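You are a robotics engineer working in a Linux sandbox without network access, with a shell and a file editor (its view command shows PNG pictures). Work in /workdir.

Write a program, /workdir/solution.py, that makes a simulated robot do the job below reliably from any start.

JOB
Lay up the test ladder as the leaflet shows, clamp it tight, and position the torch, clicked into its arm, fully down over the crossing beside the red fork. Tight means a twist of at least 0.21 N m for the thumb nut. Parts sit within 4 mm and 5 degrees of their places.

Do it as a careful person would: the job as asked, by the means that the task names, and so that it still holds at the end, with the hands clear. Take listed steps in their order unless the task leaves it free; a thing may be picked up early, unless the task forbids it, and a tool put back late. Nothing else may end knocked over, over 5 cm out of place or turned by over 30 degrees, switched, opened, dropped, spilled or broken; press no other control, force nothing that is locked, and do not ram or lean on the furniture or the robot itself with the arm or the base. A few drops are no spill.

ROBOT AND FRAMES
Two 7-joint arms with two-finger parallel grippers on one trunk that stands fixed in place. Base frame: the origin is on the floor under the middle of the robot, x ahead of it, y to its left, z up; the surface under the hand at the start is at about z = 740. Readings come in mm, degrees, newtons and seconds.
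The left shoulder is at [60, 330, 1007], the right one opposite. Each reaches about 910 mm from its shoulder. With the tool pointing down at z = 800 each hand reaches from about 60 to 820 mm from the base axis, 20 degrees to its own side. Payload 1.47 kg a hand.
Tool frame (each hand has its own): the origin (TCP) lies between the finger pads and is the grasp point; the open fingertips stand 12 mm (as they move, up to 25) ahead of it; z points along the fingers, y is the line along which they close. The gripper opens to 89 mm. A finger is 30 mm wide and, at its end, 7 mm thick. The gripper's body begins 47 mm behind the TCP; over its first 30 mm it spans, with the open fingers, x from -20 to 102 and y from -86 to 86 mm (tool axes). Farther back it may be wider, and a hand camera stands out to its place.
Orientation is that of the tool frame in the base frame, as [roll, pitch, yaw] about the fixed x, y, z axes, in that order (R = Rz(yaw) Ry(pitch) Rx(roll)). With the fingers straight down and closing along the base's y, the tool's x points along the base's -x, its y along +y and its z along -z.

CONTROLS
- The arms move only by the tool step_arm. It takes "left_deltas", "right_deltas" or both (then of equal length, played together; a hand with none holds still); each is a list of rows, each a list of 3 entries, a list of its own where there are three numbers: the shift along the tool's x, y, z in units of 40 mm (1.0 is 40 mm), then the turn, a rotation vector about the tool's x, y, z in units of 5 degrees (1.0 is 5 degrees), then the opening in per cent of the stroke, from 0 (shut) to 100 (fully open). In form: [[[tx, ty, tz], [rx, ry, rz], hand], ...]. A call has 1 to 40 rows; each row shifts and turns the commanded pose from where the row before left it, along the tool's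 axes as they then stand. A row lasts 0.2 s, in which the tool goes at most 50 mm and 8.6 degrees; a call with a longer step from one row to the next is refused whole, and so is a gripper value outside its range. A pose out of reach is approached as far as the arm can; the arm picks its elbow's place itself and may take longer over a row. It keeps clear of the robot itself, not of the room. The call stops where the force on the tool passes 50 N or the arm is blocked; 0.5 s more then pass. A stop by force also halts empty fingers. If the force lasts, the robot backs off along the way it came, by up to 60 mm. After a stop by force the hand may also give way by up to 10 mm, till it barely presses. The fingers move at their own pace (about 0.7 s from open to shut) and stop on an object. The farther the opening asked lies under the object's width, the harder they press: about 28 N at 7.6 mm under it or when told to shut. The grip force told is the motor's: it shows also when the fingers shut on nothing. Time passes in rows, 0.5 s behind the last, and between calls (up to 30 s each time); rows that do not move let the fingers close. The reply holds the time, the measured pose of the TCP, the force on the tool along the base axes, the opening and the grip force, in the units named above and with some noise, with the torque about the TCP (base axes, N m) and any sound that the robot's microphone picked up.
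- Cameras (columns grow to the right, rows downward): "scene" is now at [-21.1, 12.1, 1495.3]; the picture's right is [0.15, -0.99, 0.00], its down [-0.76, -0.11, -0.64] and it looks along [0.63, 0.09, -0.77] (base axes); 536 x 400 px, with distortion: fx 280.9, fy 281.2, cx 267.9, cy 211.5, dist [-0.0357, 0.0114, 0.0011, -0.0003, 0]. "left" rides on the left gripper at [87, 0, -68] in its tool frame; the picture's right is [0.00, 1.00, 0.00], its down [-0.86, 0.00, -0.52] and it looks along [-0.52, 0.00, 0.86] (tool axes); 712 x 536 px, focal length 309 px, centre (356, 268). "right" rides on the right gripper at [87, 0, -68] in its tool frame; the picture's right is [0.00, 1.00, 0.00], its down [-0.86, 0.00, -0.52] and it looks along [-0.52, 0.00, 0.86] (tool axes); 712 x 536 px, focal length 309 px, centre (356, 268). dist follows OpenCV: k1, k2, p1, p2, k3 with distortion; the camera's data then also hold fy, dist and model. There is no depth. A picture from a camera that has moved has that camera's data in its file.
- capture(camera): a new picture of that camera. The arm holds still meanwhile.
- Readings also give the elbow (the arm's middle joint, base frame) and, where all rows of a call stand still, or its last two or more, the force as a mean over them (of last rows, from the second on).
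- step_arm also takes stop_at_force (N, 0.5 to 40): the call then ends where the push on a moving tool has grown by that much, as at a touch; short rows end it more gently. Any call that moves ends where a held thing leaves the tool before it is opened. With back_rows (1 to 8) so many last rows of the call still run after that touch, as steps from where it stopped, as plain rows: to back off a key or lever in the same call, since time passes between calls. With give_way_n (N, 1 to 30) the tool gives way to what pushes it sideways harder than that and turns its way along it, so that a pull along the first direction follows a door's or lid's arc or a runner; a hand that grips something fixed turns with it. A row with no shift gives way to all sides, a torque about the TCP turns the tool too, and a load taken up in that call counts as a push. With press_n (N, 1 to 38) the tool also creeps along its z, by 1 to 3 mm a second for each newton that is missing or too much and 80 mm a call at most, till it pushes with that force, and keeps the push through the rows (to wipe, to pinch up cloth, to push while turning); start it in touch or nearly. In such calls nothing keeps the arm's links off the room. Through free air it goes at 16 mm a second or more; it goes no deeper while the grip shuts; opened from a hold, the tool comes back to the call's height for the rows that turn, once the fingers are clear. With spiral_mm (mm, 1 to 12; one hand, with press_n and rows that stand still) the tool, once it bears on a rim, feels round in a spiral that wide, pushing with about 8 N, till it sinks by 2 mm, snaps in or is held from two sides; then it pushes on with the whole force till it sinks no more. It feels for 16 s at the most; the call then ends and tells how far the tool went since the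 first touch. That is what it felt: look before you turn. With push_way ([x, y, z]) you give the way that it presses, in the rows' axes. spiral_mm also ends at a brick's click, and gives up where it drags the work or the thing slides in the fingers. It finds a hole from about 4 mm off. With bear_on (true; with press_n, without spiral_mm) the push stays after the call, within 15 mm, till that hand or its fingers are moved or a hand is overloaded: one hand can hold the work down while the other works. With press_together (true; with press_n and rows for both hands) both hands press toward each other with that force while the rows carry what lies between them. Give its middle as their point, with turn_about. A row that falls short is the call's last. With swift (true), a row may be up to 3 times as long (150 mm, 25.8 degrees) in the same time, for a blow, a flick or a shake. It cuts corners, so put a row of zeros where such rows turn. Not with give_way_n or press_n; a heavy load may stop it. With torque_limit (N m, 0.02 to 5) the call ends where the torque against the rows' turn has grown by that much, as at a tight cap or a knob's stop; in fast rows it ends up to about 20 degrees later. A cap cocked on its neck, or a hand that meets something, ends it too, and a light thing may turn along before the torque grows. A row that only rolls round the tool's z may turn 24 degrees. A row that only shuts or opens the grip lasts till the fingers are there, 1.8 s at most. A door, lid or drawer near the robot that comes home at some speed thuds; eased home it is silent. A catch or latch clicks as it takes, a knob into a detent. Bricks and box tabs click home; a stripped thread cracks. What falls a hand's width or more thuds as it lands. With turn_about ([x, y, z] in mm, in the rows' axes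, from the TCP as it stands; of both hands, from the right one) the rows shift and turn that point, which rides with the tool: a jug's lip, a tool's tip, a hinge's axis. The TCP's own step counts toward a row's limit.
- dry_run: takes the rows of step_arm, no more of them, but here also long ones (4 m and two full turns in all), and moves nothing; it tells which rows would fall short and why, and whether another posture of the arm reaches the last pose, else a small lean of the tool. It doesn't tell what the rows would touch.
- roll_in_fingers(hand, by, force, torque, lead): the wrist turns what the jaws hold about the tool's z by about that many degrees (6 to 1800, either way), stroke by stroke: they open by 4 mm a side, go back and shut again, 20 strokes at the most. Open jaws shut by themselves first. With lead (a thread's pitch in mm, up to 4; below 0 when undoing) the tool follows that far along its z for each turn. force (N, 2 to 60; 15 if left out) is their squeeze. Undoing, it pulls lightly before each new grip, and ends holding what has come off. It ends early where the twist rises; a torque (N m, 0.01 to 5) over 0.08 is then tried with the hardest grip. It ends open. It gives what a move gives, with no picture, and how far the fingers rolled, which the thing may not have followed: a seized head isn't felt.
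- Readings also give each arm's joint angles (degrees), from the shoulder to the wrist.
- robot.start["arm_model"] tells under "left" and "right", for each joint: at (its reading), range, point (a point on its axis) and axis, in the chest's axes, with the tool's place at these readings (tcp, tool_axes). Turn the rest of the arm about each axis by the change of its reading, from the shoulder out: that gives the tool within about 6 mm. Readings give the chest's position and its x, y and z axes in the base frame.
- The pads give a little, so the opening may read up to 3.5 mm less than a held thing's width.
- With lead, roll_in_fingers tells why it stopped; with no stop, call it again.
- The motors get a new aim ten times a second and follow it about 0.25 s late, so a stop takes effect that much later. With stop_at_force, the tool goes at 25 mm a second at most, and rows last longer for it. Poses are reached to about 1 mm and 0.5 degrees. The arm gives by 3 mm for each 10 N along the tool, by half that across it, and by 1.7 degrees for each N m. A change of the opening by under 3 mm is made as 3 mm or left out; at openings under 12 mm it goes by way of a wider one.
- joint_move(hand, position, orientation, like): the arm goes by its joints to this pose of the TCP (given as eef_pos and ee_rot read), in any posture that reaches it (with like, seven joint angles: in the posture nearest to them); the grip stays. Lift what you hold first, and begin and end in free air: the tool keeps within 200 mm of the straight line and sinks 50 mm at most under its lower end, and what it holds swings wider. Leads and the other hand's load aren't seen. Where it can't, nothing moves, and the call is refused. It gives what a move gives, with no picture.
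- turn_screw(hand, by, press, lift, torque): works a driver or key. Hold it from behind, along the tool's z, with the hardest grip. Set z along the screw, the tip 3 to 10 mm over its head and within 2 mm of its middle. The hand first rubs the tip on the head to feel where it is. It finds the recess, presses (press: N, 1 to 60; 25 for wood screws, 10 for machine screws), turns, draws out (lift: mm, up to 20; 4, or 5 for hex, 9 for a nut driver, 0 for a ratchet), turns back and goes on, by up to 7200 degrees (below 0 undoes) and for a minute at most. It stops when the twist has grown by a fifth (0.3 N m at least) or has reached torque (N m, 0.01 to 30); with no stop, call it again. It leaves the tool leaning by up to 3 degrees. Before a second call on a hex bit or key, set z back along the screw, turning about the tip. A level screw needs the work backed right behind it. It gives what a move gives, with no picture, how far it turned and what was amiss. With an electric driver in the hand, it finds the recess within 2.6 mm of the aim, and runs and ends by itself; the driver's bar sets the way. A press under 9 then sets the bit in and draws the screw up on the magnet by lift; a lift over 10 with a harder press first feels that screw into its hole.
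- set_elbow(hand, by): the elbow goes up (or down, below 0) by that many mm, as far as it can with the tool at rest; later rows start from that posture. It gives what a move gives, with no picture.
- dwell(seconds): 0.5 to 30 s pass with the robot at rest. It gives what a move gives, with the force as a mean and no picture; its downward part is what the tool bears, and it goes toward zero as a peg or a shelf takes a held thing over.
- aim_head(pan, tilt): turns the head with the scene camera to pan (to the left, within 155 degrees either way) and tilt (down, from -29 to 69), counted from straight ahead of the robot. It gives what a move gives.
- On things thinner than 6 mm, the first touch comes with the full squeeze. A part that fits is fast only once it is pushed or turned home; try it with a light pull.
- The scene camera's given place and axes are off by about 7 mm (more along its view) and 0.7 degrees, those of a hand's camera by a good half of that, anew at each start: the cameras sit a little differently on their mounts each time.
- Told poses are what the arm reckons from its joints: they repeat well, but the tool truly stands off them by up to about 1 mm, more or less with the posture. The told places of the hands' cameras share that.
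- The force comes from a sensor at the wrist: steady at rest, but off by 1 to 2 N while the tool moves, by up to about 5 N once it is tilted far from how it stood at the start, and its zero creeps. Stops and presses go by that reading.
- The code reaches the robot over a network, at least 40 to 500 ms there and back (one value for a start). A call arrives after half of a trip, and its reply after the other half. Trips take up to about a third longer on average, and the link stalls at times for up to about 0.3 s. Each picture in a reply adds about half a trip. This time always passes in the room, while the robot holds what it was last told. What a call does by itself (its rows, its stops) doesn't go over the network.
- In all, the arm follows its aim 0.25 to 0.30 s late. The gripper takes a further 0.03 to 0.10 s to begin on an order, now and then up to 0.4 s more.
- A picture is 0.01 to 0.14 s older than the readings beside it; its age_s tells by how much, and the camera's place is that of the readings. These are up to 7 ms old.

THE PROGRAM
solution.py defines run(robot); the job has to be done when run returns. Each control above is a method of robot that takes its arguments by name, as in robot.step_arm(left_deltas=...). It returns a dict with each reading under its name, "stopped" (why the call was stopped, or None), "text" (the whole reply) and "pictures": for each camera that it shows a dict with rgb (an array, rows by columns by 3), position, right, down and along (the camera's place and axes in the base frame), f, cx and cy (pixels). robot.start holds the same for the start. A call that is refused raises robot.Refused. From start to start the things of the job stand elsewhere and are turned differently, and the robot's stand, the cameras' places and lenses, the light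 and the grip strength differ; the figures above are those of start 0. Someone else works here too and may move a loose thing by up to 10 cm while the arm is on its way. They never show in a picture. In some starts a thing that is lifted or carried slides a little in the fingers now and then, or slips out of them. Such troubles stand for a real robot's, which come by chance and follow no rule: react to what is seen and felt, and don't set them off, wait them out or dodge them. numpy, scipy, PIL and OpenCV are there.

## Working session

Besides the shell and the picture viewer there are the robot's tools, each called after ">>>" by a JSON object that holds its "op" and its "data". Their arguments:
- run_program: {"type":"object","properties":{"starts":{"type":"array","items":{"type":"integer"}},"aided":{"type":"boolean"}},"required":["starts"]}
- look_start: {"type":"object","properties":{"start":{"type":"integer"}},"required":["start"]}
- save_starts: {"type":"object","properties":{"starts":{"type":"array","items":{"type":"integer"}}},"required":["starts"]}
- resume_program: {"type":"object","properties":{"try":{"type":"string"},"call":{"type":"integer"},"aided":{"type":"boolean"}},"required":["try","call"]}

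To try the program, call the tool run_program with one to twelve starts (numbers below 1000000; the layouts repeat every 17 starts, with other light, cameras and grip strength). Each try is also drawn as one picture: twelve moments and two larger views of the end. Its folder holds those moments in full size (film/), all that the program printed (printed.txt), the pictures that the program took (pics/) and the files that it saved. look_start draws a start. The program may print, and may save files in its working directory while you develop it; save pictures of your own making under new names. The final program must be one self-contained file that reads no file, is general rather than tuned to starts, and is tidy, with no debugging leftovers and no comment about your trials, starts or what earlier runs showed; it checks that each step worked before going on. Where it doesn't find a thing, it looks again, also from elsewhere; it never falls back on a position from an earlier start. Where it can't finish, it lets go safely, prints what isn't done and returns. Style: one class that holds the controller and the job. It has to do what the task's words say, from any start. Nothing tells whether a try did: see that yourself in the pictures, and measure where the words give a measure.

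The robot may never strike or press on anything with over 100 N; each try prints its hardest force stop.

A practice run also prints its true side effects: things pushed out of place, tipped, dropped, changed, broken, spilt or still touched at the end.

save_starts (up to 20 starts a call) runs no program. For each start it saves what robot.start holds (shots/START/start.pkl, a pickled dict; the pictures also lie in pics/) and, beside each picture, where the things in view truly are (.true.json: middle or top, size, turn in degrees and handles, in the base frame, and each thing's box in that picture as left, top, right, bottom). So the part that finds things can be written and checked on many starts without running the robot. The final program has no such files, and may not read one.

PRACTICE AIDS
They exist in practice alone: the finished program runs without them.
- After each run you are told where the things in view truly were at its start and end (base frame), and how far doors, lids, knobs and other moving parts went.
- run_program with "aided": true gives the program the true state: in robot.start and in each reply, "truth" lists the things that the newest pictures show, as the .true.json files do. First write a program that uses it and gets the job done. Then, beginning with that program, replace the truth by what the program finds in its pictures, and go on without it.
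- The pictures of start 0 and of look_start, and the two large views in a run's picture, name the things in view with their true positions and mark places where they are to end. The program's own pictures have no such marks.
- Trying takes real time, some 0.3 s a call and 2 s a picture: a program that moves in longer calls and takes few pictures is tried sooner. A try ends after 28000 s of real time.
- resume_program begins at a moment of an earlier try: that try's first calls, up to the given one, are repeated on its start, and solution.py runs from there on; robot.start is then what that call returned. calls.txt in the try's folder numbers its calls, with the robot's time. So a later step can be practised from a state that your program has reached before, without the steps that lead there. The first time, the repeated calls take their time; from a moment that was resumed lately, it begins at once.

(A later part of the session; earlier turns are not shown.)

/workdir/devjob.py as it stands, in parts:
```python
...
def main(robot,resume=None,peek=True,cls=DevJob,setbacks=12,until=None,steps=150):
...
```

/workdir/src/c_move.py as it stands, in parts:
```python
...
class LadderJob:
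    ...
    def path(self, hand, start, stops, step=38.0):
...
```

```bash
cd /workdir && sh build.sh && cat > solution.py <<'E'
import sys; sys.path.insert(0,'/workdir')
import devjob
def run(robot): devjob.main(robot, peek=False)
E
cat src/a1_head.py src/a2_kinds.py
```

```text
"""Lay up the test ladder in its jig, clamp it, and set the torch over the marked crossing.

Lengths are in mm, angles in degrees, poses are 4x4 matrices. Unless a name says otherwise they
are in the jig frame: its origin lies under the middle of the two outer pin holes, x points from
the inner forks to the outer ones, and z is the height over the floor.

The hand cameras are first calibrated on the jig. Parts are found by colour and measured by fitting
their outlines to several pictures; grasps and paths are chosen against a solid model of the bench.
"""
from itertools import chain, islice, product, zip_longest
from types import SimpleNamespace as Record

import cv2
import numpy as np
from scipy.optimize import differential_evolution, least_squares
from scipy.spatial import cKDTree
from scipy.spatial.transform import Rotation

X, Y, Z = np.eye(3)
HANDS = ("left", "right")
STROKE = 88.9
CAMERA, CAMERA_AXES = np.array([87.0, 0.0, -68.0]), np.array([[0, 1, 0], [-0.86, 0, -0.52], [-0.52, 0, 0.86]])
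BENCH, SLATS, PLATE = 740.0, 752.0, 760.0
BENCH_X, BENCH_Y = (-209.0, 430.0), (-700.0, 690.0)
FENCE = 800.0
ARC_CENTRE = -471.2
FORK_ANGLES = (16.5, 11.0, 5.5, 0.0, -5.5, -11.0, -16.5)
RED_FORK = -11.0
MAST = np.array([60.0, -260.0])
HOLDER = np.array([140.5, -149.5])
RING_WIDTH, RING_UP, TORCH_UP, CARRIAGE_TRAVEL = 38.0, 903.0, 901.0, 40.0
THREAD_PITCH, THREAD_LENGTH, NUT_TORQUE = 1.25, 7.5, 0.3
TOLERANCE = 4.0
MOST_STEPS, MOST_SETBACKS = 150, 25
GREEN, GREY, BLUE, RED, DARK, STEEL, OTHER = range(7)
USUAL_SHADES = {GREEN: (4.8, -0.28, -0.2), GREY: (5.13, -0.13, -0.11)}
CELL, HOVER, SOUND = 4.0, 45.0, 20.0
NEIGHBOURS = np.array([[(0, 0), (6, 0), (-6, 0), (0, 6), (0, -6)]])


# ---------------------------------------------------------------- poses and solids

def unit(vectors):
    return vectors / np.maximum(np.linalg.norm(vectors, axis=-1, keepdims=True), 1e-9)


def dot(first, second):
    return np.sum(first * second, axis=-1)


def ramp(values, zero, one):
    return np.clip((values - zero) / (one - zero), 0, 1)


def angle_between(first, second):
    return np.degrees(np.arccos(np.clip(dot(unit(first), unit(second)), -1, 1)))


def shift(x, y, z):
    pose = np.eye(4)
    pose[:3, 3] = x, y, z
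    return pose


def turn(axis, angle=1.0):
    pose = np.eye(4)
    pose[:3, :3] = Rotation.from_rotvec(np.asarray(axis, float) * angle, degrees=True).as_matrix()
    return pose


def swing(first, second):
    """The smallest turn that takes one direction to another."""
    across = np.cross(first, second)
    if np.linalg.norm(across) < 1e-6:
        across = np.cross(first, [0.6, 0.64, 0.48])
    return turn(unit(across), angle_between(first, second))


def turn_vector(pose):
    return Rotation.from_matrix(pose[..., :3, :3]).as_rotvec(degrees=True)


def apply(pose, points):
    return points @ pose[:3, :3].T + pose[:3, 3]


def on_arc(angle, radius, height):
    """The frame at this place on the jig's arcs, with x pointing outward."""
    return shift(ARC_CENTRE, 0, height) @ turn(Z, angle) @ shift(radius, 0, 0)


def taper(first, second, tint=OTHER):
    """The solid between two level rectangles, each given as (xs, ys, z)."""
    corners = [(x, y, z) for xs, ys, z in (first, second) for x in xs for y in ys]
    normals = unit(np.array([X, Y, Z, Y + Z, Y - Z]))
    return Record(corners=np.array(corners, float), normals=normals, tint=tint)


def block(xs, ys, zs, tint=OTHER):
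    return taper((xs, ys, zs[0]), (xs, ys, zs[1]), tint)


def rod(radius, zs, tint=OTHER):
    """A cylinder about the z axis, or a cone if two radii are given."""
    angles = np.linspace(0, 2 * np.pi, 24, endpoint=False)
    corners = [(r * np.cos(a), r * np.sin(a), z) for r, z in zip(np.broadcast_to(radius, 2), zs) for a in angles]
    return Record(corners=np.array(corners), normals=unit(np.array([X, Y, Z, X + Y, X - Y])), tint=tint)


def placed(pose, solids):
    return [Record(corners=apply(pose, s.corners), normals=s.normals @ pose[:3, :3].T, tint=s.tint) for s in solids]


def bent(radius, half_angle, count, make):
    """Solids along an arc that passes the origin along z and bulges toward x."""
    step = 2 * half_angle / count
    half = radius * np.tan(np.radians(step / 2))
    return [solid for k in range(count) for solid in
            placed(along_arc(radius, step * (k + 0.5) - half_angle), [make((-half, half))])]


def along_arc(radius, angle):
    return shift(-radius, 0, 0) @ turn(Y, -angle) @ shift(radius, 0, 0)


def skin(solids, spacing):
    """Points all over these solids."""
    points = []
    for solid in solids:
        if len(solid.corners) == 8:
            grid = solid.corners.reshape(2, 2, 2, 3)
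        else:
            grid = solid.corners.reshape(2, -1, 3)[:, ::3]
        for axis in range(3 if grid.ndim == 4 else 1):
            first, last = np.take(grid, 0, axis), np.take(grid, 1, axis)
            count = int(np.ceil(np.linalg.norm(last - first, axis=-1).max() / spacing)) + 1
            grid = np.linspace(first, last, count, axis=axis)
        outer = np.ones(grid.shape[:-1], bool)
        if grid.ndim == 4:
            outer[1:-1, 1:-1, 1:-1] = False
        points.append(grid[outer])
    return np.concatenate(points)


def bundle(solids):
    """Solids as arrays: each is the space between five pairs of planes."""
    spans = [solid.corners @ solid.normals.T for solid in solids]
    return Record(normals=np.array([solid.normals for solid in solids]),
                  near=np.array([span.min(0) for span in spans]), far=np.array([span.max(0) for span in spans]),
                  low=np.array([solid.corners.min(0) for solid in solids]),
                  high=np.array([solid.corners.max(0) for solid in solids]))


def clearance(points, world, enough=15.0):
    """The least distance from these points to the bundled solids, as far as it is under `enough`."""
    close = np.flatnonzero(np.all((world.low < points.max(0) + enough) & (world.high > points.min(0) - enough), 1))
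    if not len(close):
        return enough
    points = points[points[:, 2] < world.high[close, 2].max() + enough]
    pairs = np.ones((len(points), len(close)), bool)
    for axis in range(3):
        pairs &= points[:, axis, None] > world.low[close, axis] - enough
        pairs &= points[:, axis, None] < world.high[close, axis] + enough
    point, solid = np.nonzero(pairs)
    solid = close[solid]
    along = np.einsum("ij,ikj->ik", points[point], world.normals[solid])
    return np.maximum(along - world.far[solid], world.near[solid] - along).max(1).min(initial=enough)


def hit_depths(origin, rays, solid):
    """How far along each ray the solid begins; infinite for a miss."""
    spans, rates = solid.normals @ (solid.corners - origin).T, solid.normals @ rays.T
    rates[np.abs(rates) < 1e-9] = 1e-9
    first, second = spans.min(1, keepdims=True) / rates, spans.max(1, keepdims=True) / rates
    enter, leave = np.minimum(first, second).max(0), np.maximum(first, second).min(0)
    return np.where((enter < leave) & (enter > 0), enter, np.inf)


# ---------------------------------------------------------------- what things look like

def fingertip(gap):
    """How far the fingertips stand ahead of the TCP."""
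    return np.sqrt(55.0 ** 2 - (gap / 2 - 9) ** 2) - 29.6


def finger_solids(gap):
    tip, inner = fingertip(gap), gap / 2
    return [solid for side in (0, 180) for solid in placed(turn(Z, side), [
        block((-15, 15), (inner, inner + 7), (tip - 7.5, tip)),
        block((-15, 15), (inner, inner + 13.7), (tip - 41, tip - 7.5))])]


def linkage_solids(gap):
    tip, inner = fingertip(gap), gap / 2
    knee_y, knee_z = 56 + 0.39 * gap, tip - 61 - 0.25 * gap
    return [solid for side in (0, 180) for solid in placed(turn(Z, side), [
        taper(((-15, 15), (inner + 2, inner + 17), tip - 40), ((-15, 15), (inner + 2, knee_y), knee_z)),
        taper(((-10, 10), (40, knee_y), knee_z), ((-10, 10), (40, 58), -92))])]


HAND_BODY = [taper(((-25, 25), (-58, 58), -44), ((-42, 42), (-54, 54), -150)),
             block((-43, 43), (-58, 58), (-190, -150)), block((-60, -30), (-22, 22), (-122, -78)),
             block((72, 118), (-21, 21), (-103, -58)), block((35, 80), (-9, 9), (-132, -82))]
PLATE_SOLID = block((-139.3, 91), (-210, 210), (BENCH, PLATE), GREY)
RAIL_SOLID = block((120.5, 161), (-179.5, 205.3), (BENCH, 757.7), BLUE)
HOLES = [on_arc(angle, radius, PLATE) for angle in (13.75, -13.75) for radius in (485, 425)]
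STUDS = [on_arc(angle, 455, 0) for angle in (21, -21)]


def ground_height(xs, ys):
    heights = np.full(np.shape(xs), BENCH)
    for solid in (PLATE_SOLID, RAIL_SOLID):
        low, high = solid.corners.min(0), solid.corners.max(0)
        heights = np.where((xs > low[0]) & (xs < high[0]) & (ys > low[1]) & (ys < high[1]), high[2], heights)
    return heights


def fixture_solids():
    """Everything on the bench that stays where it is."""
    solids = [block(BENCH_X, BENCH_Y, (BENCH - 40, BENCH), GREEN), PLATE_SOLID, RAIL_SOLID,
              block((15, 105), (-310, -210), (BENCH, PLATE), GREY),
              block((-139, -119), (-94, 96), (BENCH, PLATE + 0.1), DARK)]
    for angle, (radius, flip) in product(FORK_ANGLES, ((522, 0), (388, 180))):
        tint = RED if (angle, radius) == (RED_FORK, 522) else DARK
        solids += placed(on_arc(angle, radius, PLATE) @ turn(Z, flip), [
            block((0, 12), (5, 10.5), (0, 26), tint), block((0, 12), (-10.5, -5), (0, 26), tint),
            block((12, 17.5), (-10.5, 10.5), (0, 26), tint)])
    for side in (1, -1):
        for radius in (513.2, 396.8):
            solids += placed(on_arc(13.75 * side, radius, PLATE), [block((-5.2, 5.2), (-7, 7), (0, 14), DARK)])
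        for radius in (500, 410):
            solids += placed(on_arc(20.2 * side, radius, PLATE), [block((-8, 8), (0, 10 * side), (0, 14), DARK)])
        for x in (77, -125):
            solids += placed(shift(x, 196 * side, PLATE), [rod(9, (0, 7), STEEL)])
    for stud in STUDS:
        solids += placed(stud, [rod(10, (PLATE, 782), DARK), rod(4, (782, 805), STEEL)])
    for y in (-15, -71):
        solids += placed(shift(140, y, 0), [rod(3, (758, 768), STEEL)])
    solids += placed(shift(*HOLDER, 0), [rod(17, (756, 840), DARK)])
    solids += [block((x - 8, x + 8), (224, 425), (BENCH, SLATS), DARK) for x in (-132.5, -2.5, 127.5)]
    solids += [block((-184, 86), (y - 8, y + 8), (BENCH, SLATS), DARK) for y in (-367.5, -447.5)]
    return solids + placed(shift(*MAST, 0), [rod(35, (PLATE, 766), DARK), rod(26, (766, 787), RED)])


def ring_pose(angle, slide, sunk=0.0):
    """The top of the torch ring: the mast is swung clockwise, the boom drawn out and the carriage lowered by this much."""
    return shift(*MAST, 0) @ turn(Z, -angle) @ shift(-103 - slide, -38, RING_UP - sunk)


def stand_setting(point):
    """The angle and slide that bring the ring over a point."""
    x, y = point[:2] - MAST
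    reach = np.sqrt(x * x + y * y - 38 ** 2)
    return np.array([np.degrees(np.arctan2(y, -x) + np.arctan2(38, reach)), reach - 103])


def stand_solids(angle, slide, sunk=0.0):
    """The mast with its carriage, boom and ring."""
    solids = [block((-14, 14), (-14, 14), (787, 946), STEEL), block((-18, 18), (-18, 18), (820, 828), DARK),
              block((-17, 17), (-17, 17), (946, 951), DARK)]
    solids += placed(shift(0, -38, -sunk), [block((-20, 20), (-15, 57), (868, 914), RED), rod(11, (914, 950), DARK)])
    solids += placed(shift(-slide, -38, -sunk), [block((-86, 126), (-10, 10), (881, 901), STEEL),
                                                 block((126, 132), (-13, 13), (878, 904), DARK)])
    solids += placed(shift(-103 - slide, -38, -sunk), [rod(RING_WIDTH / 2, (879, 903), DARK)])
    return placed(shift(*MAST, 0) @ turn(Z, -angle), solids)


def leaflet_solids(pose, half_width):
    """The leaflet on its stand, from the middle of its lower edge."""
    return placed(pose @ turn(Y, 30), [block((-4, 60), (-half_width, half_width), (-2, 305))])


def first_of(findings):
    return next(filter(None, findings), None)


def other_hand(hand):
    return HANDS[hand == "left"]


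LOOKING_TURNS = [(turn(Z, toward) @ turn(Y, lean) @ turn(Z, yaw - toward) @ turn(Y, 180))[:3, :3]
                 for lean, toward in [(0, 0), *product((18, 36), range(0, 360, 45))] for yaw in range(0, 360, 20)]
SEARCH_PLACES = ((330, -330, 0), (560, -100, 35), (100, -560, -35))
SURVEY_PLACES = ((-150, 0, 750), (-30, 400, 750), (170, 330, 750), (170, 80, 750), (170, -170, 750), (160, -370, 750),
                 (-90, -380, 750), (*HOLDER, 905))
HOME_SETTING, SPARE_SETTINGS = np.array([1.0, 4.0]), np.array([(2.0, 90.0), (45.0, 50.0), (85.0, 50.0)])
LADDER_PLACES = ((-35, 95, 775), (-35, -95, 775))
FURTHER_PLACES = [(x, y, 750) for y in (90, -70, 250, -240, 410, -400, 570, -560) for x in (-120, 30, 200)]


# ---------------------------------------------------------------- the loose parts

LYING = turn(X, 90)
ON_BACK = shift(-9, 0, 0) @ LYING @ turn(Z, -90)


def make_kind(name, colour, solids, half, shown=None, bend=1e5, sunk=-np.inf, grain=2.5, **traits):
    """A kind of part. Its z axis runs along it, `half` each way, and `shown` are the solids that have its colour.

    What is below `sunk` may stand in a hole.
    """
    points, tint = skin(solids, 4), {"silver": STEEL, "dark": DARK, "blue": BLUE}.get(colour, OTHER)
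    for solid in solids:
        solid.tint = tint
    return Record(name=name, colour=colour, solids=solids, half=half, shown=shown or solids, bend=bend, grain=grain,
                  points=points, body=points[points[:, 2] > sunk], **traits)


def along(kind, distance):
    return along_arc(kind.bend, np.degrees(distance / kind.bend))


def spine(kind, distances):
    angles = np.asarray(distances) / kind.bend
    return kind.bend * np.column_stack([np.cos(angles) - 1, 0 * angles, np.sin(angles)])


def make_bar(name, colour, radius):
    return make_kind(name, colour, bent(radius, 20, 10, lambda zs: rod(7, zs)), radius * np.radians(20), bend=radius,
                     grain=5, headings=range(0, 360, 3), likely=[LYING, ON_BACK])


def tipped(angle, height, count):
    """Poses over the origin, with the axis this far from upright toward all sides."""
    return [shift(0, 0, height) @ turn(Z, 360 * k / count) @ turn(Y, angle) for k in range(count)]


PIN = make_kind("pin", "brass", [rod((4, 5), (-23, -20)), rod(5, (-20, -7)), rod(7, (-7, 15)), rod((7, 4), (15, 23))], 23,
                sunk=-6, grain=2,
                likely=tipped(0, 23, 1) + tipped(0, 7, 1) + tipped(90, 7, 8) + tipped(49, 18, 6) + tipped(180, 23, 1))
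NUT = make_kind("nut", "brass", [rod(8.5, (-8.5, -3.5)), rod(14.5, (-3.5, 8.5))], 8.5,
                likely=tipped(0, 8.5, 1) + tipped(180, 8.5, 1) + tipped(50, 13, 5) + tipped(90, 14, 6) + tipped(130, 13, 5))
RUNG = make_kind("rung", "silver", [rod(4, (-77.5, 77.5))], 77.5, grain=2, headings=range(0, 180, 3), likely=[LYING])
LONG_BAR, SHORT_BAR = make_bar("long bar", "rust", 500), make_bar("short bar", "dark", 410)
STRAP = make_kind("strap", "blue", bent(455, 21, 10, lambda zs: block((-11.5, 11.5), (-5, 5), zs)) + [
    solid for angle in (21, -21) for solid in placed(along_arc(455, angle) @ turn(X, 90), [rod(11.5, (-5, 5))])],
    178, bend=455, grain=4, headings=range(0, 360, 3), likely=[LYING, ON_BACK])
TORCH_GRIP = [rod(14.5, (6, 63)), rod((14.5, 11), (63, 68)), rod(7, (68, 75.5))]
TORCH = make_kind("torch", "red", [rod(1, (-75.5, -65)), rod((8.5, 10), (-65, -58)), rod(10, (-58, 2)), rod(16.5, (2, 6)),
                                   *TORCH_GRIP], 75.5, TORCH_GRIP, sunk=5, headings=range(0, 360, 10),
                  likely=[LYING, turn(Z, 180) @ LYING])
RING = make_kind("ring", "black", [rod(RING_WIDTH / 2, (-24, 0))], 12)
STOCK = ((TORCH, 1), (STRAP, 1), (LONG_BAR, 1), (SHORT_BAR, 1), (RUNG, 7), (NUT, 2), (PIN, 4))
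BENT = (LONG_BAR, SHORT_BAR, STRAP)
IN_HOLDER = shift(*HOLDER, 836.5)
```

>>> {"op": "run_program", "data": {"starts": [18,23,25,28,30,31,32,41,43,37,36,50], "aided": true}}

```text
start 18: the program ran to its end; ended at 1251 s after 547 calls; force stops 0; side effects: none; picture: runs/033_start18/film.png
truly, at the start (base frame, mm): locating pin middle [594.0, 120.0, 763.0], turned 53.0 degrees; locating pin middle [246.0, -55.0, 763.0], turned 103.0 degrees; locating pin middle [225.0, -307.0, 763.0], turned -133.0 degrees; locating pin middle [575.0, -145.0, 763.0], turned 56.0 degrees; long curved bar middle [390.0, 165.0, 759.0], turned 0.0 degrees; short curved bar middle [390.0, 108.0, 759.0], turned 0.0 degrees; ladder rung middle [220.0, -561.0, 754.0], turned 2.0 degrees; ladder rung middle [265.0, -606.0, 756.0], turned -4.0 degrees; ladder rung middle [306.0, -617.0, 756.0], turned -6.0 degrees; ladder rung middle [353.0, -612.0, 756.0], turned -6.0 degrees; ladder rung middle [384.0, -628.0, 756.0], turned 0.0 degrees; ladder rung middle [422.0, -624.0, 756.0], turned -1.0 degrees; ladder rung middle [493.0, -627.0, 744.0], turned -8.0 degrees; clamp strap middle [390.0, 47.0, 757.0], turned 0.0 degrees; thumb nut middle [555.0, -551.0, 748.0], turned 120.0 degrees; thumb nut middle [554.0, -479.0, 748.0], turned 167.0 degrees
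truly, at the end (base frame, mm): locating pin middle [395.0, -105.0, 767.0], turned 22.0 degrees; locating pin middle [336.0, -321.0, 767.0], turned -120.0 degrees; locating pin middle [394.0, -335.0, 767.0], turned -41.0 degrees; locating pin middle [336.0, -119.0, 767.0], turned 42.0 degrees; long curved bar middle [408.0, -221.0, 767.0], turned -90.0 degrees; short curved bar middle [322.0, -220.0, 767.0], turned -90.0 degrees; ladder rung middle [360.0, -349.0, 778.0], turned 74.0 degrees; ladder rung middle [377.0, -264.0, 778.0], turned 85.0 degrees; ladder rung middle [378.0, -220.0, 778.0], turned 90.0 degrees; ladder rung middle [371.0, -307.0, 778.0], turned 79.0 degrees; ladder rung middle [370.0, -132.0, 778.0], turned 101.0 degrees; ladder rung middle [377.0, -176.0, 778.0], turned 95.0 degrees; ladder rung middle [359.0, -90.0, 778.0], turned 106.0 degrees; clamp strap middle [362.0, -220.0, 787.0], turned -90.0 degrees; thumb nut middle [348.0, -57.0, 800.0], turned 133.0 degrees; thumb nut middle [348.0, -383.0, 800.0], turned 172.0 degrees
truly, parts that move: jig mast turns from 0 (shut) to 110 (open) degrees: 0 at the start, 0 to 0 on the way, 0 at the end; jig arm slides from 0 (shut) to 100 (open) mm: 0 at the start, 0 to 0 on the way, 0 at the end; jig carriage slides from 0 (shut) to 40 (open) mm: -0 at the start, -0 to -0 on the way, -0 at the end
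The job is done.

start 23: the program ran to its end; ended at 1432 s after 683 calls; force stops 0; side effects: none; picture: runs/033_start23/film.png
truly, at the start (base frame, mm): locating pin middle [719.0, 369.0, 763.0], turned -41.0 degrees; locating pin middle [655.0, 10.0, 758.0], turned -22.0 degrees; locating pin middle [648.0, 335.0, 763.0], turned 81.0 degrees; locating pin middle [500.0, 426.0, 747.0], turned 2.0 degrees; long curved bar middle [540.0, 565.0, 759.0], turned 0.0 degrees; short curved bar middle [540.0, 508.0, 759.0], turned 0.0 degrees; ladder rung middle [374.0, -135.0, 752.0], turned 4.0 degrees; ladder rung middle [406.0, -216.0, 756.0], turned -1.0 degrees; ladder rung middle [460.0, -219.0, 756.0], turned 4.0 degrees; ladder rung middle [498.0, -128.0, 751.0], turned 1.0 degrees; ladder rung middle [531.0, -243.0, 756.0], turned -3.0 degrees; ladder rung middle [580.0, -247.0, 756.0], turned -1.0 degrees; ladder rung middle [723.0, -210.0, 744.0], turned -5.0 degrees; clamp strap middle [540.0, 447.0, 757.0], turned 0.0 degrees; thumb nut middle [542.0, 45.0, 768.0], turned 73.0 degrees; thumb nut middle [426.0, 191.0, 768.0], turned 166.0 degrees
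truly, at the end (base frame, mm): locating pin middle [544.0, 65.0, 767.0], turned -102.0 degrees; locating pin middle [486.0, 79.0, 767.0], turned -116.0 degrees; long curved bar middle [558.0, 179.0, 767.0], turned -90.0 degrees; short curved bar middle [471.0, 179.0, 767.0], turned -90.0 degrees; ladder rung middle [519.0, 266.0, 778.0], turned 101.0 degrees; ladder rung middle [528.0, 180.0, 778.0], turned 90.0 degrees; ladder rung middle [527.0, 223.0, 778.0], turned 96.0 degrees; ladder rung middle [509.0, 310.0, 778.0], turned -52.0 degrees; ladder rung middle [526.0, 137.0, 778.0], turned 84.0 degrees; ladder rung middle [519.0, 93.0, 778.0], turned 79.0 degrees; ladder rung middle [508.0, 51.0, 778.0], turned 74.0 degrees; clamp strap middle [513.0, 179.0, 787.0], turned -90.0 degrees; thumb nut middle [498.0, 17.0, 800.0], turned 72.0 degrees; thumb nut middle [498.0, 343.0, 800.0], turned 158.0 degrees; tacking torch middle [564.0, 84.0, 862.0], turned -97.0 degrees; jig carriage middle [584.0, -83.0, 857.0], slid to 40.0 (shut 0.0, open 40.0)
truly, parts that move: jig arm slides from 0 (shut) to 100 (open) mm: 0 at the start, 0 to 0 on the way, 0 at the end; jig carriage slides from 0 (shut) to 40 (open) mm: -0 at the start, -0 to 40 on the way, 40 at the end; jig mast turns from 0 (shut) to 110 (open) degrees: 0 at the start, 0 to 0 on the way, 0 at the end
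Setback: a grip missed
Setback: a pin would not go into its seat
The job is done.

start 25: the program ran to its end; ended at 1561 s after 753 calls; force stops 0; side effects: none; picture: runs/033_start25/film.png
truly, at the start (base frame, mm): locating pin middle [600.0, 17.0, 763.0], turned 33.0 degrees; locating pin middle [649.0, -233.0, 763.0], turned 124.0 degrees; locating pin middle [669.0, -22.0, 763.0], turned -120.0 degrees; locating pin middle [635.0, 75.0, 765.0], turned -90.0 degrees; long curved bar middle [523.0, 465.0, 754.0], turned -178.0 degrees; short curved bar middle [490.0, 358.0, 759.0], turned 0.0 degrees; ladder rung middle [341.0, -394.0, 756.0], turned 1.0 degrees; ladder rung middle [372.0, -373.0, 756.0], turned 1.0 degrees; ladder rung middle [412.0, -382.0, 756.0], turned 8.0 degrees; ladder rung middle [453.0, -390.0, 756.0], turned 0.0 degrees; ladder rung middle [494.0, -377.0, 756.0], turned -1.0 degrees; ladder rung middle [533.0, -383.0, 756.0], turned 1.0 degrees; ladder rung middle [663.0, -390.0, 744.0], turned 23.0 degrees; clamp strap middle [490.0, 296.0, 757.0], turned 0.0 degrees; thumb nut middle [498.0, 19.0, 768.0], turned 71.0 degrees; thumb nut middle [709.0, -178.0, 748.0], turned -82.0 degrees
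truly, at the end (base frame, mm): locating pin middle [436.0, 131.0, 767.0], turned 21.0 degrees; locating pin middle [436.0, -71.0, 767.0], turned -141.0 degrees; locating pin middle [494.0, -85.0, 767.0], turned -145.0 degrees; locating pin middle [494.0, 145.0, 767.0], turned 35.0 degrees; long curved bar middle [508.0, 36.0, 773.0], turned -89.0 degrees; short curved bar middle [421.0, 29.0, 767.0], turned -90.0 degrees; ladder rung middle [514.0, -449.0, 744.0], turned 90.0 degrees; ladder rung middle [401.0, 409.0, 744.0], turned 0.0 degrees; ladder rung middle [642.0, -409.0, 744.0], turned 60.0 degrees; ladder rung middle [418.0, -489.0, 744.0], turned 90.0 degrees; ladder rung middle [562.0, 429.0, 744.0], turned 150.0 degrees; ladder rung middle [434.0, 431.0, 744.0], turned 180.0 degrees; ladder rung middle [418.0, -529.0, 744.0], turned 90.0 degrees; clamp strap middle [490.0, 296.0, 757.0], turned 0.0 degrees; thumb nut middle [322.0, 110.0, 748.0], turned 115.0 degrees; thumb nut middle [709.0, -178.0, 748.0], turned -82.0 degrees
truly, parts that move: jig mast turns from 0 (shut) to 110 (open) degrees: 0 at the start, 0 to 0 on the way, 0 at the end; jig arm slides from 0 (shut) to 100 (open) mm: 0 at the start, 0 to 0 on the way, 0 at the end
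Setback: a long bar cannot be moved
Setback: a long bar cannot be moved
Setback: a long bar cannot be moved
Setback: a long bar cannot be moved
Setback: a long bar cannot be moved
Setback: a long bar cannot be moved
Setback: a long bar cannot be moved
Setback: a long bar cannot be moved
Setback: a long bar cannot be moved
Setback: a long bar cannot be moved
Setback: a long bar cannot be moved
Setback: a long bar cannot be moved
Not done: 1 x long bar not in place; 7 x rung not in place; 1 x strap not in place; 2 x nut not in place; nuts not tight; torch not set

start 28: the program ran to its end; ended at 1569 s after 678 calls; force stops 0; side effects: none; picture: runs/033_start28/film.png
truly, at the start (base frame, mm): locating pin middle [524.0, 373.0, 747.0], turned -5.0 degrees; locating pin middle [695.0, 140.0, 763.0], turned -23.0 degrees; locating pin middle [777.0, 202.0, 763.0], turned 107.0 degrees; locating pin middle [702.0, 324.0, 763.0], turned -121.0 degrees; long curved bar middle [651.0, 596.0, 747.0], turned -174.0 degrees; short curved bar middle [590.0, 458.0, 759.0], turned 0.0 degrees; ladder rung middle [420.0, -281.0, 756.0], turned 2.0 degrees; ladder rung middle [459.0, -286.0, 756.0], turned -2.0 degrees; ladder rung middle [497.0, -259.0, 756.0], turned 6.0 degrees; ladder rung middle [549.0, -258.0, 756.0], turned -6.0 degrees; ladder rung middle [593.0, -282.0, 756.0], turned 1.0 degrees; ladder rung middle [702.0, -291.0, 744.0], turned -10.0 degrees; ladder rung middle [656.0, -298.0, 756.0], turned 0.0 degrees; clamp strap middle [590.0, 398.0, 757.0], turned -1.0 degrees; thumb nut middle [567.0, 61.0, 768.0], turned 166.0 degrees; thumb nut middle [712.0, -86.0, 753.0], turned 74.0 degrees
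truly, at the end (base frame, mm): locating pin middle [594.0, 14.0, 767.0], turned -68.0 degrees; locating pin middle [536.0, 231.0, 767.0], turned -22.0 degrees; locating pin middle [535.0, 29.0, 767.0], turned 120.0 degrees; locating pin middle [594.0, 245.0, 767.0], turned -111.0 degrees; long curved bar middle [607.0, 130.0, 767.0], turned -90.0 degrees; short curved bar middle [521.0, 129.0, 767.0], turned -90.0 degrees; ladder rung middle [570.0, 44.0, 778.0], turned 79.0 degrees; ladder rung middle [578.0, 131.0, 778.0], turned 90.0 degrees; ladder rung middle [569.0, 217.0, 778.0], turned -79.0 degrees; ladder rung middle [558.0, 259.0, 778.0], turned -74.0 degrees; ladder rung middle [576.0, 173.0, 778.0], turned 95.0 degrees; ladder rung middle [559.0, 1.0, 778.0], turned 73.0 degrees; ladder rung middle [577.0, 87.0, 778.0], turned 84.0 degrees; clamp strap middle [563.0, 129.0, 787.0], turned -90.0 degrees; thumb nut middle [548.0, 293.0, 800.0], turned 180.0 degrees; thumb nut middle [548.0, -33.0, 800.0], turned 133.0 degrees
The job is done.

start 30: the program ran to its end; ended at 2342 s after 1070 calls; force stops 0; side effects: none; picture: runs/033_start30/film.png
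truly, at the start (base frame, mm): locating pin middle [632.0, 346.0, 763.0], turned 85.0 degrees; locating pin middle [640.0, -27.0, 763.0], turned 133.0 degrees; locating pin middle [656.0, -115.0, 763.0], turned 113.0 degrees; locating pin middle [285.0, 180.0, 763.0], turned -80.0 degrees; long curved bar middle [440.0, 515.0, 759.0], turned 0.0 degrees; short curved bar middle [441.0, 616.0, 747.0], turned 165.0 degrees; ladder rung middle [269.0, -209.0, 753.0], turned -8.0 degrees; ladder rung middle [325.0, -301.0, 756.0], turned -3.0 degrees; ladder rung middle [369.0, -287.0, 756.0], turned 2.0 degrees; ladder rung middle [396.0, -278.0, 756.0], turned 0.0 degrees; ladder rung middle [420.0, -252.0, 756.0], turned 1.0 degrees; ladder rung middle [556.0, -302.0, 744.0], turned 3.0 degrees; ladder rung middle [599.0, -235.0, 744.0], turned -4.0 degrees; clamp strap middle [440.0, 396.0, 757.0], turned 0.0 degrees; thumb nut middle [572.0, -95.0, 748.0], turned -106.0 degrees; thumb nut middle [673.0, -70.0, 748.0], turned 15.0 degrees
truly, at the end (base frame, mm): locating pin middle [386.0, 231.0, 767.0], turned -166.0 degrees; locating pin middle [386.0, 28.0, 767.0], turned 109.0 degrees; locating pin middle [444.0, 14.0, 767.0], turned 176.0 degrees; locating pin middle [445.0, 245.0, 767.0], turned -80.0 degrees; long curved bar middle [459.0, 131.0, 767.0], turned -90.0 degrees; short curved bar middle [372.0, 130.0, 767.0], turned -90.0 degrees; ladder rung middle [408.0, 259.0, 778.0], turned 106.0 degrees; ladder rung middle [418.0, 43.0, 778.0], turned 79.0 degrees; ladder rung middle [425.0, 86.0, 778.0], turned 84.0 degrees; ladder rung middle [427.0, 130.0, 778.0], turned 90.0 degrees; ladder rung middle [420.0, 216.0, 778.0], turned 101.0 degrees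; ladder rung middle [409.0, 1.0, 778.0], turned 74.0 degrees; ladder rung middle [425.0, 173.0, 778.0], turned 96.0 degrees; clamp strap middle [413.0, 129.0, 787.0], turned -90.0 degrees; thumb nut middle [398.0, -33.0, 800.0], turned 33.0 degrees; thumb nut middle [398.0, 293.0, 800.0], turned 71.0 degrees
Setback: the right hand was stopped: stopped in row 5 (right hand): the held thing left the tool; the commanded pose is now the measured one
Setback: the left hand was stopped: stopped in row 6 (left hand): the held thing left the tool; the commanded pose is now the measured one
Setback: the right hand was stopped: stopped in row 8 (right hand): the held thing left the tool; the commanded pose is now the measured one
Setback: the right hand was stopped: stopped in row 14 (right hand): the held thing left the tool; the commanded pose is now the measured one
Setback: a nut cannot be moved
Setback: a nut cannot be moved
Setback: a nut cannot be moved
Setback: a nut cannot be moved
Setback: a nut cannot be moved
The job is done.

start 31: the program ran to its end; ended at 813 s after 286 calls; force stops 0; side effects: none; picture: runs/033_start31/film.png
truly, at the start (base frame, mm): locating pin middle [655.0, 246.0, 758.0], turned 22.0 degrees; locating pin middle [381.0, 321.0, 763.0], turned 70.0 degrees; locating pin middle [739.0, 275.0, 763.0], turned -167.0 degrees; locating pin middle [750.0, 54.0, 763.0], turned 138.0 degrees; long curved bar middle [616.0, 619.0, 756.0], turned 178.0 degrees; short curved bar middle [490.0, 555.0, 759.0], turned -180.0 degrees; ladder rung middle [372.0, -183.0, 756.0], turned -13.0 degrees; ladder rung middle [428.0, -108.0, 753.0], turned 0.0 degrees; ladder rung middle [459.0, -93.0, 752.0], turned -1.0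 degrees; ladder rung middle [499.0, -177.0, 756.0], turned -5.0 degrees; ladder rung middle [535.0, -173.0, 756.0], turned 0.0 degrees; ladder rung middle [572.0, -178.0, 756.0], turned 0.0 degrees; ladder rung middle [741.0, -88.0, 744.0], turned -3.0 degrees; clamp strap middle [540.0, 498.0, 757.0], turned 1.0 degrees; thumb nut middle [577.0, 190.0, 768.0], turned -157.0 degrees; thumb nut middle [619.0, 478.0, 748.0], turned -76.0 degrees
truly, at the end (base frame, mm): locating pin middle [544.0, 345.0, 767.0], turned 75.0 degrees; locating pin middle [486.0, 331.0, 767.0], turned 69.0 degrees; locating pin middle [486.0, 130.0, 767.0], turned 133.0 degrees; locating pin middle [857.0, 61.0, 747.0], turned -104.0 degrees; long curved bar middle [616.0, 619.0, 756.0], turned 178.0 degrees; short curved bar middle [490.0, 555.0, 759.0], turned -180.0 degrees; ladder rung middle [372.0, -183.0, 756.0], turned -13.0 degrees; ladder rung middle [428.0, -108.0, 753.0], turned 0.0 degrees; ladder rung middle [459.0, -93.0, 752.0], turned -1.0 degrees; ladder rung middle [499.0, -177.0, 756.0], turned -5.0 degrees; ladder rung middle [535.0, -173.0, 756.0], turned 0.0 degrees; ladder rung middle [572.0, -178.0, 756.0], turned 0.0 degrees; ladder rung middle [741.0, -88.0, 744.0], turned -3.0 degrees; clamp strap middle [540.0, 498.0, 757.0], turned 1.0 degrees; thumb nut middle [373.0, 91.0, 748.0], turned -139.0 degrees; thumb nut middle [619.0, 478.0, 748.0], turned -76.0 degrees
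Setback: the left hand was stopped: stopped in row 4 (left hand): the held thing left the tool; the commanded pose is now the measured one
Setback: a grip missed
Setback: a pin cannot be moved
Setback: a pin cannot be moved
Setback: a pin cannot be moved
Setback: a pin cannot be moved
Setback: a pin cannot be moved
Setback: a pin cannot be moved
Setback: a pin cannot be moved
Setback: a pin cannot be moved
Setback: a pin cannot be moved
Setback: a pin cannot be moved
Not done: 1 x pin not in place; 1 x long bar not in place; 1 x short bar not in place; 7 x rung not in place; 1 x strap not in place; 2 x nut not in place; nuts not tight; torch not set

start 32: the program ran to its end; ended at 1370 s after 638 calls; force stops 0; side effects: none; picture: runs/033_start32/film.png
truly, at the start (base frame, mm): locating pin middle [567.0, 297.0, 763.0], turned 76.0 degrees; locating pin middle [694.0, 16.0, 763.0], turned 46.0 degrees; locating pin middle [704.0, 286.0, 763.0], turned -176.0 degrees; locating pin middle [419.0, 112.0, 763.0], turned 107.0 degrees; long curved bar middle [590.0, 465.0, 759.0], turned 0.0 degrees; short curved bar middle [540.0, 546.0, 747.0], turned -171.0 degrees; ladder rung middle [425.0, -354.0, 756.0], turned 5.0 degrees; ladder rung middle [460.0, -352.0, 756.0], turned 1.0 degrees; ladder rung middle [510.0, -257.0, 753.0], turned -1.0 degrees; ladder rung middle [545.0, -334.0, 756.0], turned 4.0 degrees; ladder rung middle [590.0, -323.0, 756.0], turned 6.0 degrees; ladder rung middle [754.0, -253.0, 744.0], turned -19.0 degrees; ladder rung middle [661.0, -331.0, 756.0], turned -3.0 degrees; clamp strap middle [591.0, 369.0, 757.0], turned 0.0 degrees; thumb nut middle [640.0, 105.0, 768.0], turned -106.0 degrees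; thumb nut middle [591.0, -44.0, 768.0], turned -96.0 degrees
truly, at the end (base frame, mm): locating pin middle [594.0, 195.0, 767.0], turned 161.0 degrees; locating pin middle [536.0, -22.0, 767.0], turned 154.0 degrees; locating pin middle [536.0, 180.0, 767.0], turned 94.0 degrees; long curved bar middle [608.0, 79.0, 767.0], turned -90.0 degrees; short curved bar middle [521.0, 81.0, 767.0], turned -90.0 degrees; ladder rung middle [570.0, -7.0, 778.0], turned 79.0 degrees; ladder rung middle [559.0, -49.0, 778.0], turned 74.0 degrees; ladder rung middle [560.0, 209.0, 778.0], turned 106.0 degrees; ladder rung middle [577.0, 124.0, 778.0], turned 95.0 degrees; ladder rung middle [569.0, 167.0, 778.0], turned 101.0 degrees; ladder rung middle [577.0, 36.0, 778.0], turned 85.0 degrees; ladder rung middle [579.0, 81.0, 778.0], turned 90.0 degrees; clamp strap middle [563.0, 80.0, 787.0], turned -90.0 degrees; thumb nut middle [548.0, -83.0, 800.0], turned -151.0 degrees; thumb nut middle [548.0, 243.0, 800.0], turned -99.0 degrees; tacking torch middle [614.0, -15.0, 862.0], turned 36.0 degrees
The job is done.

start 41: the program ran to its end; ended at 1291 s after 611 calls; force stops 0; side effects: none; picture: runs/033_start41/film.png
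truly, at the start (base frame, mm): locating pin middle [555.0, 308.0, 758.0], turned -122.0 degrees; locating pin middle [664.0, 8.0, 763.0], turned 178.0 degrees; locating pin middle [595.0, -157.0, 763.0], turned 175.0 degrees; locating pin middle [275.0, 123.0, 763.0], turned -82.0 degrees; long curved bar middle [430.0, 532.0, 759.0], turned -175.0 degrees; short curved bar middle [440.0, 458.0, 759.0], turned 0.0 degrees; ladder rung middle [279.0, -259.0, 756.0], turned -8.0 degrees; ladder rung middle [325.0, -290.0, 756.0], turned -4.0 degrees; ladder rung middle [366.0, -264.0, 756.0], turned -5.0 degrees; ladder rung middle [398.0, -264.0, 756.0], turned -1.0 degrees; ladder rung middle [436.0, -288.0, 756.0], turned 4.0 degrees; ladder rung middle [476.0, -297.0, 756.0], turned 5.0 degrees; ladder rung middle [561.0, -276.0, 744.0], turned -10.0 degrees; clamp strap middle [440.0, 396.0, 757.0], turned 0.0 degrees; thumb nut middle [395.0, 7.0, 768.0], turned 46.0 degrees; thumb nut middle [375.0, 79.0, 768.0], turned -143.0 degrees
truly, at the end (base frame, mm): locating pin middle [386.0, 29.0, 767.0], turned 119.0 degrees; locating pin middle [386.0, 231.0, 767.0], turned -77.0 degrees; locating pin middle [444.0, 15.0, 767.0], turned -99.0 degrees; locating pin middle [444.0, 246.0, 767.0], turned -75.0 degrees; long curved bar middle [459.0, 131.0, 767.0], turned -90.0 degrees; short curved bar middle [371.0, 130.0, 767.0], turned -90.0 degrees; ladder rung middle [426.0, 174.0, 778.0], turned 96.0 degrees; ladder rung middle [421.0, 43.0, 778.0], turned 79.0 degrees; ladder rung middle [420.0, 216.0, 778.0], turned 101.0 degrees; ladder rung middle [409.0, 259.0, 778.0], turned 107.0 degrees; ladder rung middle [428.0, 130.0, 778.0], turned 90.0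 degrees; ladder rung middle [425.0, 87.0, 778.0], turned 84.0 degrees; ladder rung middle [409.0, 0.0, 778.0], turned 74.0 degrees; clamp strap middle [413.0, 131.0, 787.0], turned -90.0 degrees; thumb nut middle [398.0, -33.0, 800.0], turned -30.0 degrees; thumb nut middle [398.0, 293.0, 800.0], turned -123.0 degrees
The job is done.

start 43: the program ran to its end; ended at 1457 s after 586 calls; force stops 0; side effects: none; picture: runs/033_start43/film.png
truly, at the start (base frame, mm): locating pin middle [652.0, 584.0, 763.0], turned -77.0 degrees; locating pin middle [555.0, 687.0, 763.0], turned -101.0 degrees; locating pin middle [547.0, 529.0, 763.0], turned 4.0 degrees; locating pin middle [591.0, 283.0, 763.0], turned -126.0 degrees; long curved bar middle [447.0, 1023.0, 747.0], turned 155.0 degrees; short curved bar middle [408.0, 874.0, 757.0], turned -2.0 degrees; ladder rung middle [262.0, 130.0, 753.0], turned -9.0 degrees; ladder rung middle [320.0, 215.0, 752.0], turned -8.0 degrees; ladder rung middle [363.0, 138.0, 756.0], turned 2.0 degrees; ladder rung middle [406.0, 115.0, 756.0], turned 0.0 degrees; ladder rung middle [434.0, 110.0, 756.0], turned -1.0 degrees; ladder rung middle [477.0, 109.0, 756.0], turned 2.0 degrees; ladder rung middle [632.0, 176.0, 744.0], turned 30.0 degrees; clamp strap middle [440.0, 796.0, 757.0], turned 0.0 degrees; thumb nut middle [452.0, 377.0, 768.0], turned 45.0 degrees; thumb nut middle [470.0, 586.0, 768.0], turned 98.0 degrees
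truly, at the end (base frame, mm): locating pin middle [445.0, 415.0, 767.0], turned 158.0 degrees; locating pin middle [444.0, 645.0, 767.0], turned -56.0 degrees; locating pin middle [386.0, 630.0, 767.0], turned 99.0 degrees; locating pin middle [386.0, 428.0, 767.0], turned 124.0 degrees; long curved bar middle [458.0, 530.0, 767.0], turned -90.0 degrees; short curved bar middle [371.0, 530.0, 767.0], turned -90.0 degrees; ladder rung middle [409.0, 401.0, 778.0], turned 73.0 degrees; ladder rung middle [410.0, 658.0, 778.0], turned 106.0 degrees; ladder rung middle [420.0, 616.0, 778.0], turned 101.0 degrees; ladder rung middle [428.0, 529.0, 778.0], turned 90.0 degrees; ladder rung middle [426.0, 486.0, 778.0], turned 85.0 degrees; ladder rung middle [420.0, 443.0, 778.0], turned 79.0 degrees; ladder rung middle [426.0, 573.0, 778.0], turned 95.0 degrees; clamp strap middle [413.0, 530.0, 787.0], turned -90.0 degrees; thumb nut middle [398.0, 693.0, 800.0], turned 51.0 degrees; thumb nut middle [398.0, 367.0, 800.0], turned 45.0 degrees
Setback: the left hand was stopped: stopped in row 3 (left hand): the held thing left the tool; the commanded pose is now the measured one
The job is done.

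start 37: the program ran to its end; ended at 1430 s after 649 calls; force stops 0; side effects: none; picture: runs/033_start37/film.png
truly, at the start (base frame, mm): locating pin middle [605.0, 459.0, 758.0], turned -123.0 degrees; locating pin middle [669.0, 675.0, 763.0], turned -57.0 degrees; locating pin middle [650.0, 356.0, 763.0], turned -100.0 degrees; locating pin middle [597.0, 598.0, 763.0], turned -54.0 degrees; long curved bar middle [490.0, 965.0, 759.0], turned 0.0 degrees; short curved bar middle [429.0, 1047.0, 747.0], turned -170.0 degrees; ladder rung middle [322.0, 265.0, 752.0], turned -6.0 degrees; ladder rung middle [379.0, 146.0, 756.0], turned 3.0 degrees; ladder rung middle [412.0, 147.0, 756.0], turned -4.0 degrees; ladder rung middle [447.0, 158.0, 756.0], turned 3.0 degrees; ladder rung middle [491.0, 155.0, 756.0], turned -3.0 degrees; ladder rung middle [527.0, 155.0, 756.0], turned -4.0 degrees; ladder rung middle [685.0, 242.0, 744.0], turned -32.0 degrees; clamp strap middle [490.0, 846.0, 757.0], turned 0.0 degrees; thumb nut middle [472.0, 544.0, 768.0], turned 123.0 degrees; thumb nut middle [522.0, 640.0, 768.0], turned 53.0 degrees
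truly, at the end (base frame, mm): locating pin middle [494.0, 465.0, 767.0], turned -162.0 degrees; locating pin middle [436.0, 681.0, 767.0], turned -31.0 degrees; locating pin middle [436.0, 479.0, 767.0], turned -158.0 degrees; locating pin middle [495.0, 695.0, 767.0], turned -61.0 degrees; long curved bar middle [508.0, 580.0, 767.0], turned -90.0 degrees; short curved bar middle [422.0, 581.0, 767.0], turned -90.0 degrees; ladder rung middle [460.0, 710.0, 778.0], turned 106.0 degrees; ladder rung middle [460.0, 450.0, 778.0], turned 73.0 degrees; ladder rung middle [469.0, 493.0, 778.0], turned 79.0 degrees; ladder rung middle [475.0, 624.0, 778.0], turned 95.0 degrees; ladder rung middle [477.0, 580.0, 778.0], turned 90.0 degrees; ladder rung middle [476.0, 536.0, 778.0], turned 84.0 degrees; ladder rung middle [469.0, 667.0, 778.0], turned 101.0 degrees; clamp strap middle [463.0, 580.0, 787.0], turned -90.0 degrees; thumb nut middle [448.0, 417.0, 800.0], turned 161.0 degrees; thumb nut middle [448.0, 743.0, 800.0], turned 101.0 degrees
truly, parts that move: jig mast turns from 0 (shut) to 110 (open) degrees: 0 at the start, 0 to 0 on the way, -0 at the end; jig carriage slides from 0 (shut) to 40 (open) mm: -0 at the start, -0 to -0 on the way, -0 at the end; jig arm slides from 0 (shut) to 100 (open) mm: 0 at the start, 0 to 62 on the way, 62 at the end
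Setback: a pin would not go into its seat
Setback: the left hand was stopped: stopped in row 10 (left hand): the held thing left the tool; the commanded pose is now the measured one
Setback: the left hand was stopped: stopped in row 1 (left hand): the held thing left the tool; the commanded pose is now the measured one
The job is done.

start 36: the program ran to its end; ended at 1247 s after 563 calls; force stops 0; side effects: none; picture: runs/033_start36/film.png
truly, at the start (base frame, mm): locating pin middle [653.0, 292.0, 763.0], turned 61.0 degrees; locating pin middle [655.0, 100.0, 758.0], turned -57.0 degrees; locating pin middle [714.0, 312.0, 763.0], turned 24.0 degrees; locating pin middle [739.0, 66.0, 763.0], turned -93.0 degrees; long curved bar middle [516.0, 580.0, 752.0], turned -10.0 degrees; short curved bar middle [540.0, 458.0, 759.0], turned 0.0 degrees; ladder rung middle [376.0, -275.0, 756.0], turned -3.0 degrees; ladder rung middle [416.0, -282.0, 756.0], turned 4.0 degrees; ladder rung middle [457.0, -298.0, 756.0], turned -2.0 degrees; ladder rung middle [497.0, -300.0, 756.0], turned -2.0 degrees; ladder rung middle [540.0, -284.0, 756.0], turned 3.0 degrees; ladder rung middle [578.0, -276.0, 756.0], turned 1.0 degrees; ladder rung middle [700.0, -170.0, 744.0], turned 12.0 degrees; clamp strap middle [540.0, 396.0, 757.0], turned 0.0 degrees; thumb nut middle [587.0, 380.0, 748.0], turned 65.0 degrees; thumb nut middle [535.0, 264.0, 768.0], turned 70.0 degrees
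truly, at the end (base frame, mm): locating pin middle [486.0, 29.0, 767.0], turned -150.0 degrees; locating pin middle [486.0, 231.0, 767.0], turned -2.0 degrees; locating pin middle [544.0, 14.0, 767.0], turned -68.0 degrees; long curved bar middle [559.0, 128.0, 767.0], turned -90.0 degrees; short curved bar middle [472.0, 129.0, 767.0], turned -90.0 degrees; ladder rung middle [509.0, 0.0, 778.0], turned 74.0 degrees; ladder rung middle [529.0, 130.0, 778.0], turned -90.0 degrees; ladder rung middle [520.0, 43.0, 778.0], turned 79.0 degrees; ladder rung middle [526.0, 87.0, 778.0], turned 84.0 degrees; ladder rung middle [521.0, 217.0, 778.0], turned 101.0 degrees; ladder rung middle [510.0, 259.0, 778.0], turned 106.0 degrees; ladder rung middle [527.0, 174.0, 778.0], turned -84.0 degrees; clamp strap middle [514.0, 130.0, 787.0], turned -90.0 degrees; thumb nut middle [498.0, 293.0, 800.0], turned 17.0 degrees; thumb nut middle [498.0, -33.0, 800.0], turned 10.0 degrees; tacking torch middle [564.0, 33.0, 862.0], turned -88.0 degrees
The job is done.

start 50: the program ran to its end; ended at 1585 s after 646 calls; force stops 0; side effects: none; picture: runs/033_start50/film.png
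truly, at the start (base frame, mm): locating pin middle [648.0, 215.0, 763.0], turned -42.0 degrees; locating pin middle [668.0, 438.0, 763.0], turned 1.0 degrees; locating pin middle [655.0, 318.0, 763.0], turned 60.0 degrees; locating pin middle [298.0, 322.0, 763.0], turned 136.0 degrees; long curved bar middle [451.0, 788.0, 753.0], turned -160.0 degrees; short curved bar middle [440.0, 658.0, 759.0], turned 0.0 degrees; ladder rung middle [245.0, -105.0, 744.0], turned -180.0 degrees; ladder rung middle [322.0, -73.0, 756.0], turned -4.0 degrees; ladder rung middle [359.0, -4.0, 753.0], turned -1.0 degrees; ladder rung middle [408.0, -100.0, 756.0], turned -1.0 degrees; ladder rung middle [439.0, -12.0, 754.0], turned 3.0 degrees; ladder rung middle [472.0, -85.0, 756.0], turned -7.0 degrees; ladder rung middle [582.0, -7.0, 744.0], turned 2.0 degrees; clamp strap middle [440.0, 596.0, 757.0], turned 0.0 degrees; thumb nut middle [465.0, 317.0, 768.0], turned -114.0 degrees; thumb nut middle [458.0, -18.0, 754.0], turned 132.0 degrees
truly, at the end (base frame, mm): locating pin middle [386.0, 229.0, 767.0], turned -93.0 degrees; locating pin middle [386.0, 430.0, 767.0], turned 80.0 degrees; locating pin middle [444.0, 215.0, 767.0], turned -14.0 degrees; long curved bar middle [458.0, 330.0, 767.0], turned -90.0 degrees; short curved bar middle [371.0, 329.0, 767.0], turned -90.0 degrees; ladder rung middle [409.0, 201.0, 778.0], turned -107.0 degrees; ladder rung middle [427.0, 329.0, 778.0], turned 90.0 degrees; ladder rung middle [410.0, 458.0, 778.0], turned 106.0 degrees; ladder rung middle [419.0, 243.0, 778.0], turned 79.0 degrees; ladder rung middle [419.0, 417.0, 778.0], turned 101.0 degrees; ladder rung middle [426.0, 286.0, 778.0], turned 84.0 degrees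; ladder rung middle [426.0, 373.0, 778.0], turned 95.0 degrees; clamp strap middle [413.0, 329.0, 787.0], turned -90.0 degrees; thumb nut middle [398.0, 493.0, 800.0], turned -107.0 degrees; thumb nut middle [398.0, 167.0, 800.0], turned 77.0 degrees; tacking torch middle [464.0, 234.0, 862.0], turned -90.0 degrees
Setback: the left hand was stopped: stopped in row 13 (left hand): the held thing left the tool; the commanded pose is now the measured one
The job is done.
```

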